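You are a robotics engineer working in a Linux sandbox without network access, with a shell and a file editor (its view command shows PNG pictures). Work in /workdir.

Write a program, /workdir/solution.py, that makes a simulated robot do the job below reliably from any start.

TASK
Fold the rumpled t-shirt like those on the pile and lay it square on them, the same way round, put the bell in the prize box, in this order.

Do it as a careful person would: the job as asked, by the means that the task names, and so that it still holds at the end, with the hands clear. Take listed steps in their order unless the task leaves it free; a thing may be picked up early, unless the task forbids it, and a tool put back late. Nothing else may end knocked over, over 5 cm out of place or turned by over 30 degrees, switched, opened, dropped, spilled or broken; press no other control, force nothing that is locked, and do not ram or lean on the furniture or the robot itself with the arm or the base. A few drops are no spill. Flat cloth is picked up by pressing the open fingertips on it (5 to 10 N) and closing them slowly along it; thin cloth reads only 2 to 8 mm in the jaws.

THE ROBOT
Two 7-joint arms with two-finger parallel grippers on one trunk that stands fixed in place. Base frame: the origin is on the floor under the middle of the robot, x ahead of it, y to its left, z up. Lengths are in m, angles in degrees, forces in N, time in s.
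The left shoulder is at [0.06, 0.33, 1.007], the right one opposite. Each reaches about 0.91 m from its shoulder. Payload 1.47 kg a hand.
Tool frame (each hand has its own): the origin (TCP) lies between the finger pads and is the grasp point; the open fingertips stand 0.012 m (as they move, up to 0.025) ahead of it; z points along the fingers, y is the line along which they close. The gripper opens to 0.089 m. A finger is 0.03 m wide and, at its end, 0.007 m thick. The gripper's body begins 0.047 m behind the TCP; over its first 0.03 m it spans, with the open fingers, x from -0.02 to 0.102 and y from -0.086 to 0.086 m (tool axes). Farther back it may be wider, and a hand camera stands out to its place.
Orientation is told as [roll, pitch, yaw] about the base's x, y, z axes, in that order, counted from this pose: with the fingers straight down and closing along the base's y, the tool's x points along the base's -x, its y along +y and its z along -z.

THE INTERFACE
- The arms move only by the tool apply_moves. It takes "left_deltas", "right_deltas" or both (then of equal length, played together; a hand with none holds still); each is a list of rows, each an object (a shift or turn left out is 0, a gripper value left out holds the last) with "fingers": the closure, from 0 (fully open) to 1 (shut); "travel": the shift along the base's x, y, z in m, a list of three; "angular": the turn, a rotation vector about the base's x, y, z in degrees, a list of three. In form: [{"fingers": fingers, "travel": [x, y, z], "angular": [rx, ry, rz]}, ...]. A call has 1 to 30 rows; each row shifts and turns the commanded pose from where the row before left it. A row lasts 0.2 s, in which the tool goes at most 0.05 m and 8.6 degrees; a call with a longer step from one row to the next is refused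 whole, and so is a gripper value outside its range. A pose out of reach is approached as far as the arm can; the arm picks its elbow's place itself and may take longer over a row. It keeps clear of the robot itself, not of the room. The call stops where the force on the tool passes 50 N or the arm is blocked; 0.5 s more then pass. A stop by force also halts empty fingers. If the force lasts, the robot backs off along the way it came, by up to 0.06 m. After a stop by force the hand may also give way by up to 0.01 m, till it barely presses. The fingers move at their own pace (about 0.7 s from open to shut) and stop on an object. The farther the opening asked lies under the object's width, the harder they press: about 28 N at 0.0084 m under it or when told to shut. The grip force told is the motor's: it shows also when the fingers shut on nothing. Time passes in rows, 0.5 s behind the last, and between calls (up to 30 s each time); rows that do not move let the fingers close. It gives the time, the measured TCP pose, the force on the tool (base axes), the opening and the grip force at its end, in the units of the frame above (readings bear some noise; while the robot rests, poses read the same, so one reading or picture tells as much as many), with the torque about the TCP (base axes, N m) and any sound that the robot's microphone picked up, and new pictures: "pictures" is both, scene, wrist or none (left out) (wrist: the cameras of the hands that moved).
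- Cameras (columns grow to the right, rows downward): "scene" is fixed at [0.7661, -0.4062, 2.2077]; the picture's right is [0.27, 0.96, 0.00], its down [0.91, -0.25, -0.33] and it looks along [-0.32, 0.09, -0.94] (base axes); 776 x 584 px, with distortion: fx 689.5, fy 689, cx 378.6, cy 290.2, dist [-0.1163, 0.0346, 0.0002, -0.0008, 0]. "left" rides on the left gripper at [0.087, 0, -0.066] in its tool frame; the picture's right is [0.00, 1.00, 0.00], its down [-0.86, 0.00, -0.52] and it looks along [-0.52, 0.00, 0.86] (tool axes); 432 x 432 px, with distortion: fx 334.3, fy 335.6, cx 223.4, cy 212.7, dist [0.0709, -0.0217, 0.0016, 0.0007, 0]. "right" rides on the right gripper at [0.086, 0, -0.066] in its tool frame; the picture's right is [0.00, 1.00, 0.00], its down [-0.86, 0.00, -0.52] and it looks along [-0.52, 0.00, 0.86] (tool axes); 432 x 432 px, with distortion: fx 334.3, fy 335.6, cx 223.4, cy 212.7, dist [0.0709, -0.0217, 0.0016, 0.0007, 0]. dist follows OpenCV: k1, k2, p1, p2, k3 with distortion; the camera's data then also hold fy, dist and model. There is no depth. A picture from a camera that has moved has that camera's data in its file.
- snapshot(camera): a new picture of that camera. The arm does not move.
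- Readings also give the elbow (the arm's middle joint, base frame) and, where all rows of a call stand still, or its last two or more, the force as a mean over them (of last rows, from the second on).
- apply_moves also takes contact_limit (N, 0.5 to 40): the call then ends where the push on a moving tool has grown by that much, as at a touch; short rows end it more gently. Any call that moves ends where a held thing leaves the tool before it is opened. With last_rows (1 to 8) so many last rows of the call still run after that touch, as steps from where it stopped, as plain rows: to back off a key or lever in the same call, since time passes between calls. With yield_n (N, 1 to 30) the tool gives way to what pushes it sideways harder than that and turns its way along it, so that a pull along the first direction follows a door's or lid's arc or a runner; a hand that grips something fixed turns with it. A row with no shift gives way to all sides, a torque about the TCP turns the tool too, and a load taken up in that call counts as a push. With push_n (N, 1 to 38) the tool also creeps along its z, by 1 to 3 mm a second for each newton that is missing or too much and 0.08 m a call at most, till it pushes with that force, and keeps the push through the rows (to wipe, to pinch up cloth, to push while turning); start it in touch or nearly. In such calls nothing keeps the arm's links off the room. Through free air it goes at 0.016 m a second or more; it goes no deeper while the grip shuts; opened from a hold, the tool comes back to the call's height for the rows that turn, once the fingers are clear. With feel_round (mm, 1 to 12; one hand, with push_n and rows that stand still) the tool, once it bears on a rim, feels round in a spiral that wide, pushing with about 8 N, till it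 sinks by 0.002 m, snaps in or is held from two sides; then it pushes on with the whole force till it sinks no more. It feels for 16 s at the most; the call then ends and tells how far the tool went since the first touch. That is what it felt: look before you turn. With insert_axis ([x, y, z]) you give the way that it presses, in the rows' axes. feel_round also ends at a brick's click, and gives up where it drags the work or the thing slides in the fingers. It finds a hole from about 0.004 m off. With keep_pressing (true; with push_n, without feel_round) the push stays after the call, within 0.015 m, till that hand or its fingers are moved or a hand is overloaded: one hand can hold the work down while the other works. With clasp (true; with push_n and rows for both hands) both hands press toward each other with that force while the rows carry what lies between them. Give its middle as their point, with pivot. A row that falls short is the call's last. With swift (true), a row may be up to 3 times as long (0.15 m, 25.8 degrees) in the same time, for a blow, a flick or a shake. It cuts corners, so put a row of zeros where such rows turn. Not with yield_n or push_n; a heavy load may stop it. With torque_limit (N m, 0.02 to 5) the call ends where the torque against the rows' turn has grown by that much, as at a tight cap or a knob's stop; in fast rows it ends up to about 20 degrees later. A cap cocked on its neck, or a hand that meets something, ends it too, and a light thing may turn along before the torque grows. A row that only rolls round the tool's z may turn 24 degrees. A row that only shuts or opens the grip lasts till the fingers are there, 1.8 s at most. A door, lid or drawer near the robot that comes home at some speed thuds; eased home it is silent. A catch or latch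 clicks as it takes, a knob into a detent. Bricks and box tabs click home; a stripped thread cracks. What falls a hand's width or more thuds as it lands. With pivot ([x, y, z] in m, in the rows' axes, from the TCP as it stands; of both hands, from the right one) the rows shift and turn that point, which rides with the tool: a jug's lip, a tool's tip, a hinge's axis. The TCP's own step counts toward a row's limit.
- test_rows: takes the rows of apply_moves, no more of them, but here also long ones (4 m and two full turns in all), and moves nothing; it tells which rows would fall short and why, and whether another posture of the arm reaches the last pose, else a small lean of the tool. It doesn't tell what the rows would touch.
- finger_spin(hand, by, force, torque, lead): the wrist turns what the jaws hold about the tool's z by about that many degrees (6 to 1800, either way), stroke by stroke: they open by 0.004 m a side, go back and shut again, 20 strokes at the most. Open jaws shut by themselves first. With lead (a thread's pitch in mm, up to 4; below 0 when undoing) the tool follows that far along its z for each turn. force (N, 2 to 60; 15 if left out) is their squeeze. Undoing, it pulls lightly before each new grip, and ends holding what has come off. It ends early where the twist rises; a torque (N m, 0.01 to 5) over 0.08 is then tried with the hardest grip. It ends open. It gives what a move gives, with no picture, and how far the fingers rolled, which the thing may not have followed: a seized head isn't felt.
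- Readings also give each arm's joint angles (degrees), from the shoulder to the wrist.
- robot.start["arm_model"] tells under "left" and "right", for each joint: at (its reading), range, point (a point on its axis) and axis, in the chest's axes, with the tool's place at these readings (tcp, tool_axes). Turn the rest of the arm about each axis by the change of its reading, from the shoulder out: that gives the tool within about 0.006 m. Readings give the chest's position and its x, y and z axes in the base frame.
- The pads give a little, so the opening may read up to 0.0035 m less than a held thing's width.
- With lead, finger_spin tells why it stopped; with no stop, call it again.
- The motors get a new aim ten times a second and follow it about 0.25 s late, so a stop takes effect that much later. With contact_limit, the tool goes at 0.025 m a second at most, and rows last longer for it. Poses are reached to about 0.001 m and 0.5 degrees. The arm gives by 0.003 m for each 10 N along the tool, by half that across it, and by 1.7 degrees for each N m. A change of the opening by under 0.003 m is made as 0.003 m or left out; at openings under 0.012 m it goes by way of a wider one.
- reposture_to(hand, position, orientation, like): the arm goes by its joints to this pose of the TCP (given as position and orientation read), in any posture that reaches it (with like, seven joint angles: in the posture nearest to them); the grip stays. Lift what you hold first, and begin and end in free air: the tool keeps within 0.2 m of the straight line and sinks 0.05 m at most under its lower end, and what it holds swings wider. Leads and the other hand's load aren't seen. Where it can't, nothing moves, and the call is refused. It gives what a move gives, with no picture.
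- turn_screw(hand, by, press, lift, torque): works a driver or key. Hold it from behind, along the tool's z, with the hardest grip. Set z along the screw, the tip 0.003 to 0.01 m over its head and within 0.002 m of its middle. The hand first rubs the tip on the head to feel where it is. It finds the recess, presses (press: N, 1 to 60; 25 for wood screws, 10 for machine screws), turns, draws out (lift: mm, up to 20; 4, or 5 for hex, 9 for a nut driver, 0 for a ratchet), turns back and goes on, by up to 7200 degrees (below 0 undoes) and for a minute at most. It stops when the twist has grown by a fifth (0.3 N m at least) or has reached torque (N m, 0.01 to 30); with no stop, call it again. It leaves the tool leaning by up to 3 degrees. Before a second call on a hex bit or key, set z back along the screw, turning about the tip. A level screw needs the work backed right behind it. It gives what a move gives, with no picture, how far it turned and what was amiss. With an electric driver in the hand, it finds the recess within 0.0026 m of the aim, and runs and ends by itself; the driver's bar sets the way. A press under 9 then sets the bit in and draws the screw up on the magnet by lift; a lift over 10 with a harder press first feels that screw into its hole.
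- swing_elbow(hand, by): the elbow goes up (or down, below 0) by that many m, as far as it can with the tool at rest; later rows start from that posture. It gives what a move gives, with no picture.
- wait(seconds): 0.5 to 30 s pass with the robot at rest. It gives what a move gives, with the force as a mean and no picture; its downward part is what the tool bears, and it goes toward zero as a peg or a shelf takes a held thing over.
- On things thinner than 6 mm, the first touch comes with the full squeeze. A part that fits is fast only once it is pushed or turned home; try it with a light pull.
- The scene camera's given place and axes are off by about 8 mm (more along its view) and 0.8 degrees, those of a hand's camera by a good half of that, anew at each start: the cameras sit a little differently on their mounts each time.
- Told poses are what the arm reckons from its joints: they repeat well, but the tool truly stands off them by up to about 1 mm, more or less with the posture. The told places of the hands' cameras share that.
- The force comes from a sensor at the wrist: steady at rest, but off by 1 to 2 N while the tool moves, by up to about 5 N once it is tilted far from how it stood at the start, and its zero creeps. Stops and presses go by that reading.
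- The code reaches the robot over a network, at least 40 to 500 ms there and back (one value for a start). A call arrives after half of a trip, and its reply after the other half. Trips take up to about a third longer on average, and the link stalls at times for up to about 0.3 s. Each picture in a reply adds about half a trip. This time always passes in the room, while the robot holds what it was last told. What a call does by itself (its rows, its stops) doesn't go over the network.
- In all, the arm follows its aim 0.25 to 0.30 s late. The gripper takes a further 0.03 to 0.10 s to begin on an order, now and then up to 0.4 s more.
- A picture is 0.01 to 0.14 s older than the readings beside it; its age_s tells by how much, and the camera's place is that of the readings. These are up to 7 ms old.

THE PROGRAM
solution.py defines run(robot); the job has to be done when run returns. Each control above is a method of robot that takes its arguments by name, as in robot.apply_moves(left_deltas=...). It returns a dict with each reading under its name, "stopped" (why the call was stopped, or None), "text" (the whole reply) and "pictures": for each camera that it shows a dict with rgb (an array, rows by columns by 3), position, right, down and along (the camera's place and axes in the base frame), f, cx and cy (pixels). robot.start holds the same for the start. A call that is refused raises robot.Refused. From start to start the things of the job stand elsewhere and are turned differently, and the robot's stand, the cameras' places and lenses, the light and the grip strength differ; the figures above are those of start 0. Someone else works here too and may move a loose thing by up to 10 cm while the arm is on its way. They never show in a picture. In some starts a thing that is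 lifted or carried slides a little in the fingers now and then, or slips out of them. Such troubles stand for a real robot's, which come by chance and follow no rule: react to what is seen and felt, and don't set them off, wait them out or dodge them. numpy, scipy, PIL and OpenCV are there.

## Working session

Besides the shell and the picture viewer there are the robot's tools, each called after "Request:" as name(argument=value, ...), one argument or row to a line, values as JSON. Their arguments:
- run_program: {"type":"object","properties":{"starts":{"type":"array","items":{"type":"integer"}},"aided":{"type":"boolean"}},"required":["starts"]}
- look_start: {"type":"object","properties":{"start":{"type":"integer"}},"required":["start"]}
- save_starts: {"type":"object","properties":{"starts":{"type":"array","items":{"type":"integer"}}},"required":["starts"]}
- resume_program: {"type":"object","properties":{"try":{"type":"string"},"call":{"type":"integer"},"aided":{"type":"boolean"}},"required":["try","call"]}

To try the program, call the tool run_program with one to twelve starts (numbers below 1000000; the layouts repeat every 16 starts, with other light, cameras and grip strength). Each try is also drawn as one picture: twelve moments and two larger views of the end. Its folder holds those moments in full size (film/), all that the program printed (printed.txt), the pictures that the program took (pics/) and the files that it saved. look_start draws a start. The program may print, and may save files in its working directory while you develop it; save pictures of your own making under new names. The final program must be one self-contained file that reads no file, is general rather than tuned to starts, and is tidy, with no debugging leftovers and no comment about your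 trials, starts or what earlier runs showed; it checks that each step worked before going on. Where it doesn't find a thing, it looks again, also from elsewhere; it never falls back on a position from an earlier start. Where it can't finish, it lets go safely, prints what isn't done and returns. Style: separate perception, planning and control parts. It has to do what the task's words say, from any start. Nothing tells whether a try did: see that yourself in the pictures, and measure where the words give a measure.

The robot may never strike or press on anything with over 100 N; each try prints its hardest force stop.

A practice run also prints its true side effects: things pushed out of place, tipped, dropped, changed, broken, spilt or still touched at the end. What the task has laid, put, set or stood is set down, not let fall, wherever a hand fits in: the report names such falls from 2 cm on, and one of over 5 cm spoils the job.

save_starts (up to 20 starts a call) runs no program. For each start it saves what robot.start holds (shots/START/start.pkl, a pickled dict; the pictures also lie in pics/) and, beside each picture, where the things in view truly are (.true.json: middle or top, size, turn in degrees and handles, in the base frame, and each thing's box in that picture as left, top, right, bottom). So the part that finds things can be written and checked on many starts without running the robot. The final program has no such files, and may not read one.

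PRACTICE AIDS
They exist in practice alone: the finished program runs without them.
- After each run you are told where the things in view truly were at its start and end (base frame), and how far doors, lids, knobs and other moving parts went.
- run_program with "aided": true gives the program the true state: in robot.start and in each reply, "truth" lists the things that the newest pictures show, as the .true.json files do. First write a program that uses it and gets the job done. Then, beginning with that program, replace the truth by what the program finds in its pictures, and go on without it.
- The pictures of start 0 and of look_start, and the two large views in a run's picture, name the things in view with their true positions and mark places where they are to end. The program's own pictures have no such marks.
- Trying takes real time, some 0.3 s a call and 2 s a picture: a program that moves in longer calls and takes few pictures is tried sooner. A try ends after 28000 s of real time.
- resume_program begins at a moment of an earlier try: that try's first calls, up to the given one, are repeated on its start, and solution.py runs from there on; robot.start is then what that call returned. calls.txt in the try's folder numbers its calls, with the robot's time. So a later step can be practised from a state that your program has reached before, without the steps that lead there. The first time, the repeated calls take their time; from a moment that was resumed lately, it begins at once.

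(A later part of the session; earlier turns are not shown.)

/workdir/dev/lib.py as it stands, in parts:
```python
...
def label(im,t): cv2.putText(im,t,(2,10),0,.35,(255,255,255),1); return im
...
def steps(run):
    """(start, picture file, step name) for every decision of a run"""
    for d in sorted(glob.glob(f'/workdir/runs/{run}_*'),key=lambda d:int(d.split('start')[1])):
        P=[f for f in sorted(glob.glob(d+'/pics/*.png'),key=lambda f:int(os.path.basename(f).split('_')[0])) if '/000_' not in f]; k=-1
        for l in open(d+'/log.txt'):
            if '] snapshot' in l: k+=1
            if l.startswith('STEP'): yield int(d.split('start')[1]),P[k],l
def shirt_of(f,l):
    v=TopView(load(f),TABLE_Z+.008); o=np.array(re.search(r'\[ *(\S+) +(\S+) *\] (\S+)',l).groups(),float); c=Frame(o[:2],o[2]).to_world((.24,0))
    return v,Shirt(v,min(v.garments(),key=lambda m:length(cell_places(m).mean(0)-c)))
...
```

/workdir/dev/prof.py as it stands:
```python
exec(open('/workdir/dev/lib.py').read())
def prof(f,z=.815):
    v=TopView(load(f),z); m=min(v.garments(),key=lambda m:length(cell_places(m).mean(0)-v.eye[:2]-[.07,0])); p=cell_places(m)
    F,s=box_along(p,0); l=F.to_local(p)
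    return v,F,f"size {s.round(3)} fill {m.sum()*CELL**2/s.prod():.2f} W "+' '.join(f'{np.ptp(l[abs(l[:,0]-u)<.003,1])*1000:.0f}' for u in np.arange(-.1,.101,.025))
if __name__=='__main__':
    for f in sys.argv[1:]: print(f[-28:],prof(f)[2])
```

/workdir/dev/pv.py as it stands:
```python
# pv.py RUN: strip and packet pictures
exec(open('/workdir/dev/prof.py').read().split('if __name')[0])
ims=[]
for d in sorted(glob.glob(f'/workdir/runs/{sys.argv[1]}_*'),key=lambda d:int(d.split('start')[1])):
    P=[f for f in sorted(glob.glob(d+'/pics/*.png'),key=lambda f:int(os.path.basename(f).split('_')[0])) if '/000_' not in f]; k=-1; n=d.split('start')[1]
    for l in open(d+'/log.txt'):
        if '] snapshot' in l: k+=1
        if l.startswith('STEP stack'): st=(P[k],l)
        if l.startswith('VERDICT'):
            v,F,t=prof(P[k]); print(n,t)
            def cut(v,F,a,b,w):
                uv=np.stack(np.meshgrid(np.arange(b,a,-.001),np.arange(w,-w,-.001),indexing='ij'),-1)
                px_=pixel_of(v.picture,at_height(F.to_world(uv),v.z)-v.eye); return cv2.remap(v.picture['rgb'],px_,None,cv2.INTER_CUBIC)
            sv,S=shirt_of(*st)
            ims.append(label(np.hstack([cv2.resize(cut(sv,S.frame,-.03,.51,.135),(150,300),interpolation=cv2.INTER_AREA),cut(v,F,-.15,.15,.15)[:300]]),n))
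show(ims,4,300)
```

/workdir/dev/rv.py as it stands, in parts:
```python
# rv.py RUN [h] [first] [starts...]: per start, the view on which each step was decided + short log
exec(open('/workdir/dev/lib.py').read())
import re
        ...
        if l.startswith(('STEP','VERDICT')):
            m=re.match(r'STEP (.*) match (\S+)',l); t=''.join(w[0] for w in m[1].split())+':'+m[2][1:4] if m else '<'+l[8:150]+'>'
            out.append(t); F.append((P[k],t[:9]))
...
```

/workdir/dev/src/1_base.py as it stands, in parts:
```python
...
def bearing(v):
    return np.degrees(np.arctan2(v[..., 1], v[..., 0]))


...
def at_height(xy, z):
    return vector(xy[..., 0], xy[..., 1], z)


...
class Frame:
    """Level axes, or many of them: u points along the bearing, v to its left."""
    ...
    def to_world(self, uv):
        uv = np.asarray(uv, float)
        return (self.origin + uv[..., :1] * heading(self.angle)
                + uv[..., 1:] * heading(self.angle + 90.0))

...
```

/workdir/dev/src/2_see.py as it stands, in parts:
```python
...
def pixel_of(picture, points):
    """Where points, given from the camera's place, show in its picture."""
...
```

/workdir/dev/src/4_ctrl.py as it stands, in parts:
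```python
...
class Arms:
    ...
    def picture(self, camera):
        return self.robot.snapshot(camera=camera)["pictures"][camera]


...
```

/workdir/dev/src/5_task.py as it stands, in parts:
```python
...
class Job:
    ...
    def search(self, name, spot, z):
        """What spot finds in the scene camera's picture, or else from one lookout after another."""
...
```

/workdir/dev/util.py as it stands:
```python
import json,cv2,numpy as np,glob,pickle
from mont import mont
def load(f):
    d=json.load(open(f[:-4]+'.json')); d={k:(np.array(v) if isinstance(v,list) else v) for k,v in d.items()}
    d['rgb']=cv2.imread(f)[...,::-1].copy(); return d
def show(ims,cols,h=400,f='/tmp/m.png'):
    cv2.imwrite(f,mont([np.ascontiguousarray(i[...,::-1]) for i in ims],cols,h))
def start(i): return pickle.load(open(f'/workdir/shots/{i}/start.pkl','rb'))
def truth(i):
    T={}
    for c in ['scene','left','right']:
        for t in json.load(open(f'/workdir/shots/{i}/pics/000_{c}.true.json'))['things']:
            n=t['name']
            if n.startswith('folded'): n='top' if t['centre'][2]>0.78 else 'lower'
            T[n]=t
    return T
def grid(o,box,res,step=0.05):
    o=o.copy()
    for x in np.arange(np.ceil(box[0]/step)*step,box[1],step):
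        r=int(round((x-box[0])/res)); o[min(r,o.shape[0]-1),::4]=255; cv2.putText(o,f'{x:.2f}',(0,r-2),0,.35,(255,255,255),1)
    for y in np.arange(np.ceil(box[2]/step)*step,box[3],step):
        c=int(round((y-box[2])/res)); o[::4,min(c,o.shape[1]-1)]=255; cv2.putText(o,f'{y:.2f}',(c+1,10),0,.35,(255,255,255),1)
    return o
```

View /tmp/m.png

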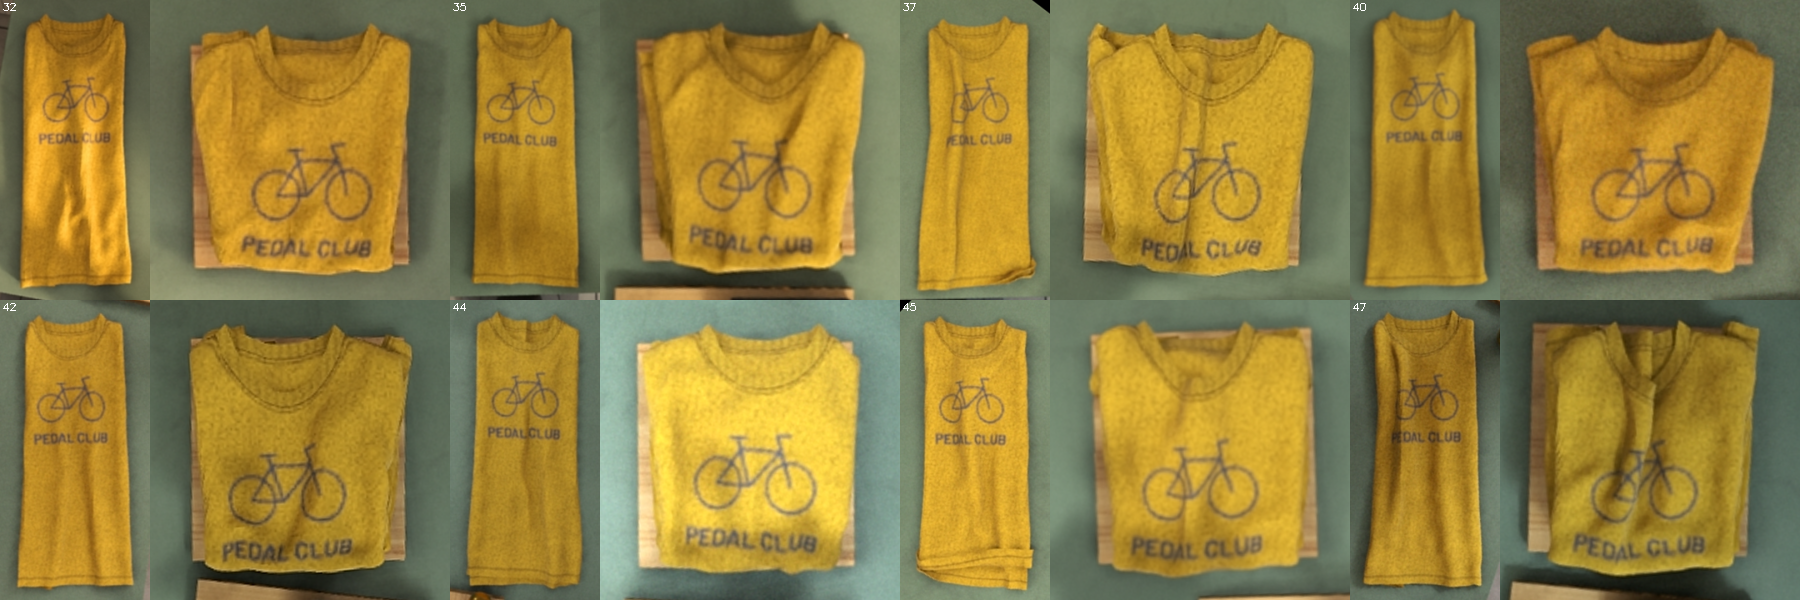

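```bash
cd /workdir/dev
cat > st.py <<'EOF'
# st.py RUN step,step,.. starts : the shirt in its own frame when these steps were chosen
exec(open('/workdir/dev/lib.py').read())
def cut(v,F,a,b,w,s=.0015):
    uv=np.stack(np.meshgrid(np.arange(b,a,-s),np.arange(w,-w,-s),indexing='ij'),-1)
    return cv2.remap(v.picture['rgb'],pixel_of(v.picture,at_height(F.to_world(uv),v.z)-v.eye),None,cv2.INTER_CUBIC)
if __name__=='__main__':
    ims=[]
    for n,f,l in steps(sys.argv[1]):
        t=''.join(w[0] for w in re.match(r'STEP (.*) match',l)[1].split())
        if t in sys.argv[2].split(',') and (not sys.argv[3:] or str(n) in sys.argv[3:]):
            v,S=shirt_of(f,l); ims.append(label(cut(v,S.frame,-.03,.51,.27),f'{n} {t} {os.path.basename(f)[:3]}'))
    show(ims,6,320)
EOF
python3 st.py 022 fs,ss,s 37 47 42 46; for n in 35 39 46 47 34 36; do echo == $n; grep -B14 -E "^Trying again: (a move was stopped|the .* hand fell)" ../runs/022_start$n/log.txt | grep -E -B1 "hold |^Trying" | grep -vE "^--|TRUTH|park>|^Try|snapshot|^STEP" | sed 's/, /,/g; s/ rt=[0-9]*//; s/advance_shirt>//' | cut -c1-330; done
```

```text
== 35
   hold by two ends 0.02 {'left': [[0.67,0.3,0.74,-91.62,0.0,0.0],[0.22,0.29,1.13,-90.0,-0.0,-0.0],[0.66,0.29,0.75,-90.0,0.0,0.0]],'right': [[0.66,-0.24,0.74,88.38,0.0,0.0],[0.22,-0.25,1.13,90.0,-0.0,0.0],[0.66,-0.25,0.75,90.0,-0.0,0.0]]}
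      >> stops so far: 1,the hardest at 50 N
== 39
   hold by the hem 2.93 {'left': [[0.83,0.22,0.74,-27.79,18.0,0.0],[0.88,0.15,1.23,-29.25,59.51,22.8],[0.35,0.14,0.75,-29.25,18.0,0.0]],'right': [[0.84,-0.07,0.74,32.21,30.0,0.0],[0.89,-0.14,1.23,30.75,61.99,-21.78],[0.35,-0.15,0.75,30.75,30.0,-0.0]]}
      >> right hand out of reach,approached as far as the arm can: row 1 (row 1: joint 5,7 at its end (1 is at the shoulder); short by 0.011 m and 4.0 degrees)
   hold by two ends 0.07 {'left': [[0.58,0.24,0.74,-100.46,0.0,0.0],[0.28,0.26,1.13,-90.0,0.0,0.0],[0.72,0.26,0.75,-90.0,-0.0,-0.0]],'right': [[0.49,-0.24,0.74,79.54,0.0,0.0],[0.28,-0.22,1.13,90.0,0.0,0.0],[0.72,-0.22,0.75,90.0,-0.0,0.0]]}
      >> stops so far: 1,the hardest at 50 N
== 46
   hold by one end 0.36 {'left': [[0.42,0.16,0.74,-24.67,0.0,0.0],[0.48,0.49,1.32,20.26,14.99,0.0],[0.48,-0.14,0.75,-48.22,-0.0,0.0]]}
      >> stops so far: 1,the hardest at 50 N
      >> stops so far: 1,the hardest at 50 N
   hold by two ends 0.22 {'left': [[0.46,0.11,0.74,-84.23,0.0,0.0],[0.28,0.24,1.13,-90.0,-0.0,-0.0],[0.72,0.24,0.75,-90.0,-0.0,-0.0]],'right': [[0.49,-0.17,0.74,95.77,0.0,0.0],[0.28,-0.04,1.13,90.0,-0.0,0.0],[0.72,-0.04,0.75,90.0,0.87,-2.01]]}
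      >> stops so far: 2,the hardest at 50 N
== 47
   hold by the sleeves 0.56 {'left': [[0.38,0.29,0.74,-50.96,0.0,0.0],[0.26,0.43,1.13,-90.0,0.0,-0.0],[0.7,0.43,0.75,-90.0,0.0,-0.0]],'right': [[0.7,-0.11,0.74,129.04,0.0,0.0],[0.26,-0.07,1.13,90.0,0.0,-0.0],[0.7,-0.07,0.75,90.0,0.0,0.0]]}
      >> stops so far: 1,the hardest at 50 N
      >> stops so far: 1,the hardest at 50 N
   hold by the sleeves 0.56 {'left': [[0.39,0.3,0.74,-52.26,0.0,0.0],[0.28,0.44,1.13,-90.0,-0.0,0.0],[0.72,0.44,0.75,-90.0,0.0,0.0]],'right': [[0.7,-0.1,0.74,127.74,0.0,0.0],[0.28,-0.08,1.13,90.0,-0.0,-0.0],[0.72,-0.08,0.75,90.0,-0.0,0.0]]}
      >> stops so far: 2,the hardest at 50 N
      >> stops so far: 2,the hardest at 50 N
      >> stops so far: 2,the hardest at 50 N
== 34
   hold by the hem 4.37 {'left': [[0.61,0.22,0.74,-41.66,0.0,0.0],[0.41,-0.3,1.23,-0.12,16.99,-33.67],[0.41,0.23,0.75,-0.12,-0.0,0.0]],'right': [[0.84,0.02,0.74,18.34,38.0,0.0],[0.71,-0.3,1.23,59.88,40.41,-4.37],[0.71,0.23,0.75,59.88,43.18,-4.21]]}
      >> the right wrist leant on something,up to 50 N
== 36
   hold by the hem 2.77 {'left': [[0.84,0.38,0.74,14.8,18.0,0.0],[0.87,0.29,1.23,1.0,54.09,-4.0],[0.4,0.55,0.75,1.0,18.0,0.0]],'right': [[0.76,0.09,0.74,14.8,28.0,0.0],[0.72,0.02,1.23,1.0,43.31,10.5],[0.25,0.28,0.75,1.0,28.0,0.0]]}
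      >> stops so far: 1
      >> stops so far: 1
```

View /tmp/m.png

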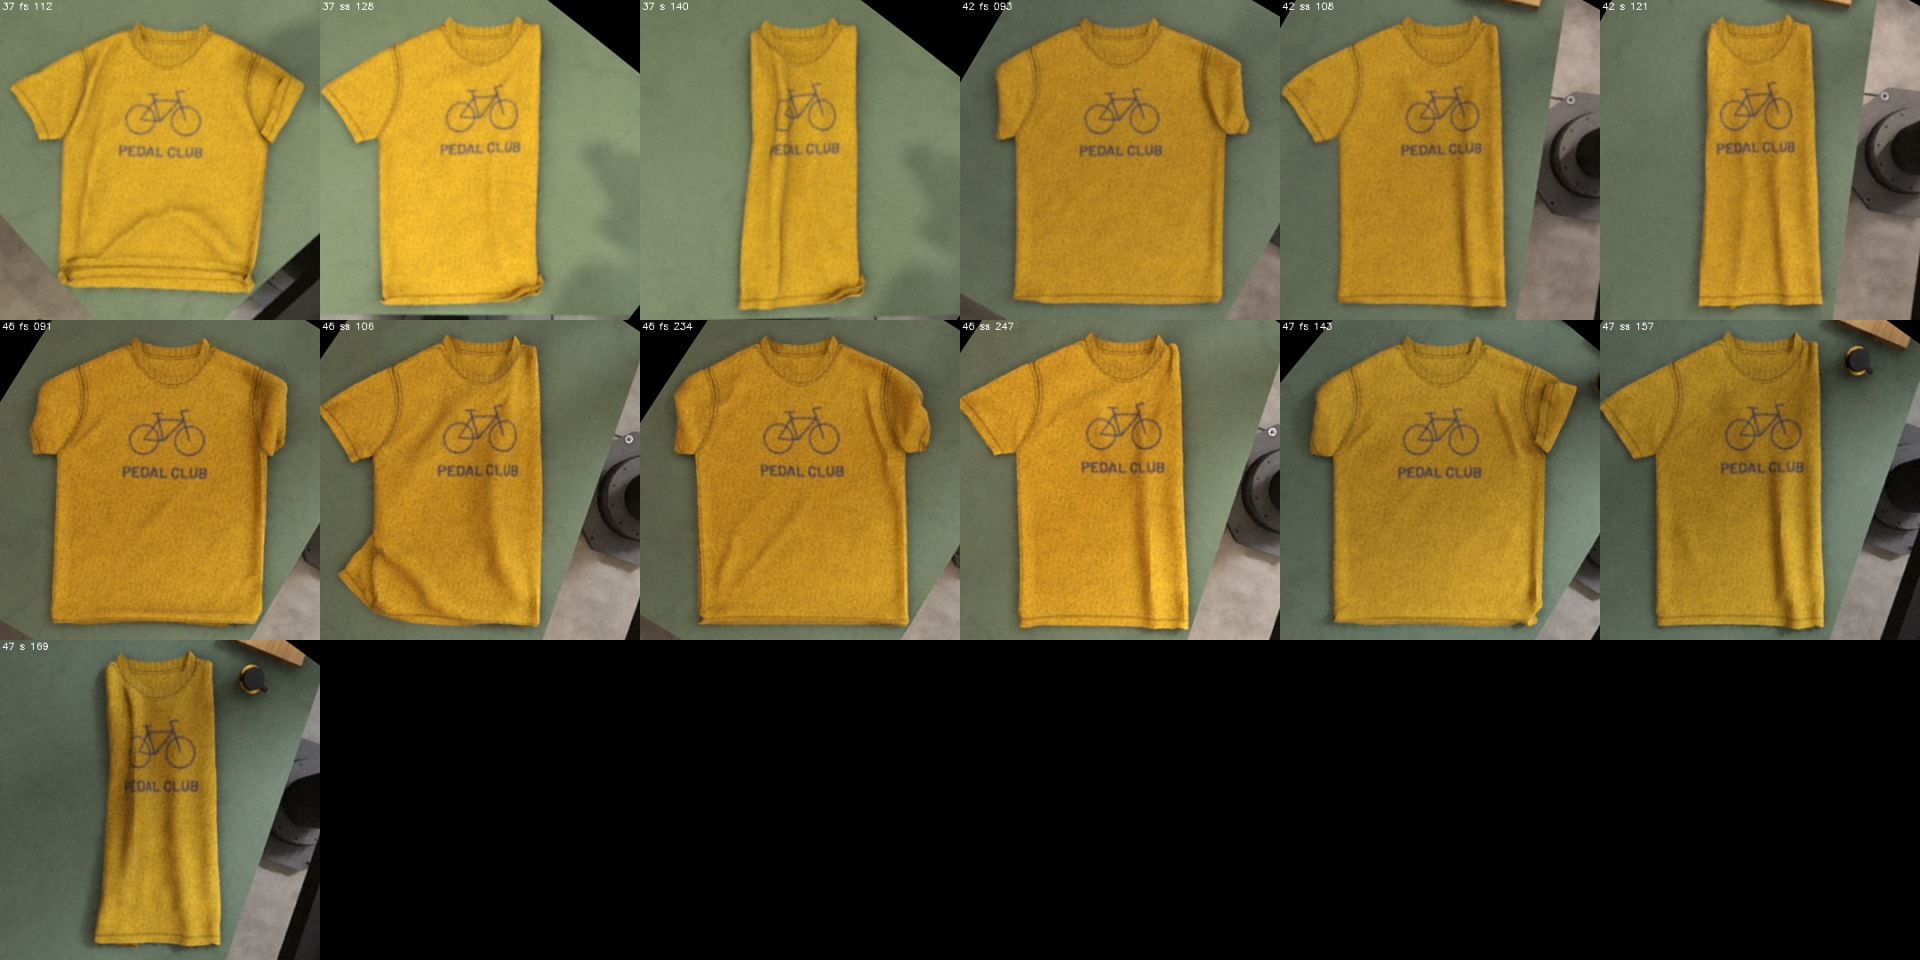

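```bash
cd /workdir/dev; f(){ sed 's/, /,/g; s/ rt=[0-9]*//; s/advance_shirt>//; s/carry_out>lift_and_lay>//; s/ w=[0-9.]*//g' | cut -c1-${1:-300}; }; grep -B2 -A3 "leant on" ../runs/022_start34/log.txt | f; echo; grep -m1 -B2 "arm near the other" ../runs/022_start36/log.txt | f 420; echo; grep -B5 "fell short" ../runs/022_start36/log.txt | f; echo; grep -m1 -B3 "stopped in row 2 (left" ../runs/022_start46/log.txt | f 240
python3 - <<'EOF'
exec(open('/workdir/dev/st.py').read().split('if __name')[0])
ims=[]
for run in ('016','022'):
  k=0
  for n,f,l in steps(run):
    if 'by the hem' in l and float(re.search(r'match (\S+)',l)[1])<.8 and k<9:
        v,S=shirt_of(f,l); F=Frame(S.hem.mean(axis=0), bearing(S.hem[1] - S.hem[0]) + 90); k+=1
        ims.append(label(cut(v,F,.1,.4,.2,.00125),f'{run} {n} {len(S.ink)}'))
show(ims,6,240)
EOF
```

```text
  [212] spread>move t=632 | l [0.405,0.272,0.769] [0,0,0] F=[-0.1,0.5,-0.2] q=[1,-2,9,153,0,29,9] | r [0.716,0.27,0.789] [59,68,-48] F=[-0.8,0.1,-0.1] q=[44,101,-23,21,0,-18,-26] 
      >> right hand out of reach,approached as far as the arm can: row 11 (row 11: the arm is stretched; short by 0.007 m and 1.0 degrees)
      >> the right wrist leant on something,up to 50 N
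Trying again: the right hand fell short of its aim.
  [213] keep_at>let_go>set_opening t=634 | l [0.405,0.273,0.768] [0,0,0] F=[-0.1,0.5,-0.2] q=[1,-2,9,153,0,29,9] | r [0.717,0.271,0.791] [58,69,-48] F=[-0.6,0.5,-0.1] q=[44,101,-23,22,0,-18,-26] stopped in row 1 (right hand): the arm was blocked (hand on something outside); the commanded pose is now
      >> the right wrist leant on something,up to 53 N
      >> stops so far: 1
  [214] let_go>park>travel>move t=638 | l [0.229,0.692,1.077] [65,0,0] F=[-0.3,0.4,-0.3] q=[-32,-17,-27,110,-8,85,7] | r [0.231,-0.693,1.076] [-65,0,0] F=[0.3,0.4,-0.1] q=[65,20,-139,110,13,86,-12] 
      >> the right wrist leant on something,up to 15 N
      >> stops so far: 1
  [215] keep_at>let_go>park>reposture t=641 | l [0.229,0.693,1.077] [65,0,0] F=[0.0,0.2,0.1] q=[-60,-15,-4,110,-1,84,1] 
      >> stops so far: 1

  [75] spread>move t=219 | l [0.867,0.285,1.232] [1,54,-4] F=[0.1,0.0,-0.3] q=[-5,36,16,48,-16,43,13] | r [0.723,0.023,1.232] [1,44,11] F=[-0.6,1.2,-1.6] q=[26,31,13,48,-25,61,42] 
  [76] pull_taut>feel t=221 | l [0.874,0.296,1.233] [1,56,-4] F=[-0.8,-1.4,-0.2] q=[-6,37,17,49,-16,40,12] | r [0.716,0.013,1.232] [1,44,11] F=[-0.1,2.7,-1.5] q=[24,26,13,55,-24,58,42] stopped in row 5 (right hand): the force on the tool changed by as much as was asked; the commanded pose now lies on the row's line,as far along as the tool got
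  [77] spread>move t=226 | l [0.438,0.533,0.779] [1,19,0] F=[-0.8,-0.9,0.4] q=[31,7,-57,148,54,17,-74] | r [0.284,0.255,0.776] [1,28,0] F=[-0.8,0.7,-1.4] q=[62,40,19,94,-51,53,110] stopped in row 17 (left hand): the arm was blocked (arm near the other arm); the commanded pose is now the measured one

  [194] pull_taut>feel t=596 | l [0.873,0.289,1.227] [-1,55,-3] F=[-0.9,-2.0,-0.3] q=[-15,39,35,50,-32,42,17] | r [0.706,0.004,1.227] [0,40,10] F=[0.3,2.8,-2.0] q=[24,27,13,53,-22,63,40] stopped in row 4 (left hand): the force on the tool changed by as much as was asked; the commanded pose now lies 
      >> stops so far: 1
  [195] spread>move t=603 | l [0.411,0.553,0.751] [0,18,0] F=[0.0,-1.0,0.4] q=[16,12,-46,148,66,18,-90] | r [0.262,0.268,0.761] [-1,24,0] F=[-0.2,1.3,-0.6] q=[64,43,19,91,-47,53,109] 
      >> right hand out of reach,approached as far as the arm can: row 17 (row 17: the arm would meet the other arm; short by 0.017 m and 0.0 degrees)
      >> stops so far: 1
Trying again: the right hand fell short of its aim.

  [98] hang_by_one_end>move t=270 | l [0.48,0.486,1.32] [20,15,0] F=[0.1,-0.1,-0.7] q=[-46,5,30,48,-4,112,2] 
  [99] hang_by_one_end>move t=275 | l [0.481,-0.14,0.752] [-48,0,0] F=[-0.3,0.1,1.2] q=[15,56,47,83,-44,61,24] 
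  [100] hang_by_one_end>set_opening t=276 | l [0.48,-0.14,0.752] [-48,0,0] F=[-0.3,0.0,0.3] q=[15,56,47,83,-44,60,24] 
  [101] hang_by_one_end>move t=277 | l [0.479,-0.155,0.759] [-49,0,0] F=[-0.2,0.7,1.6] q=[18,56,47,80,-44,62,23] stopped in row 2 (left hand): the force on the tool passed its limit at 50 N (the readings are from after the stop); the comman
```

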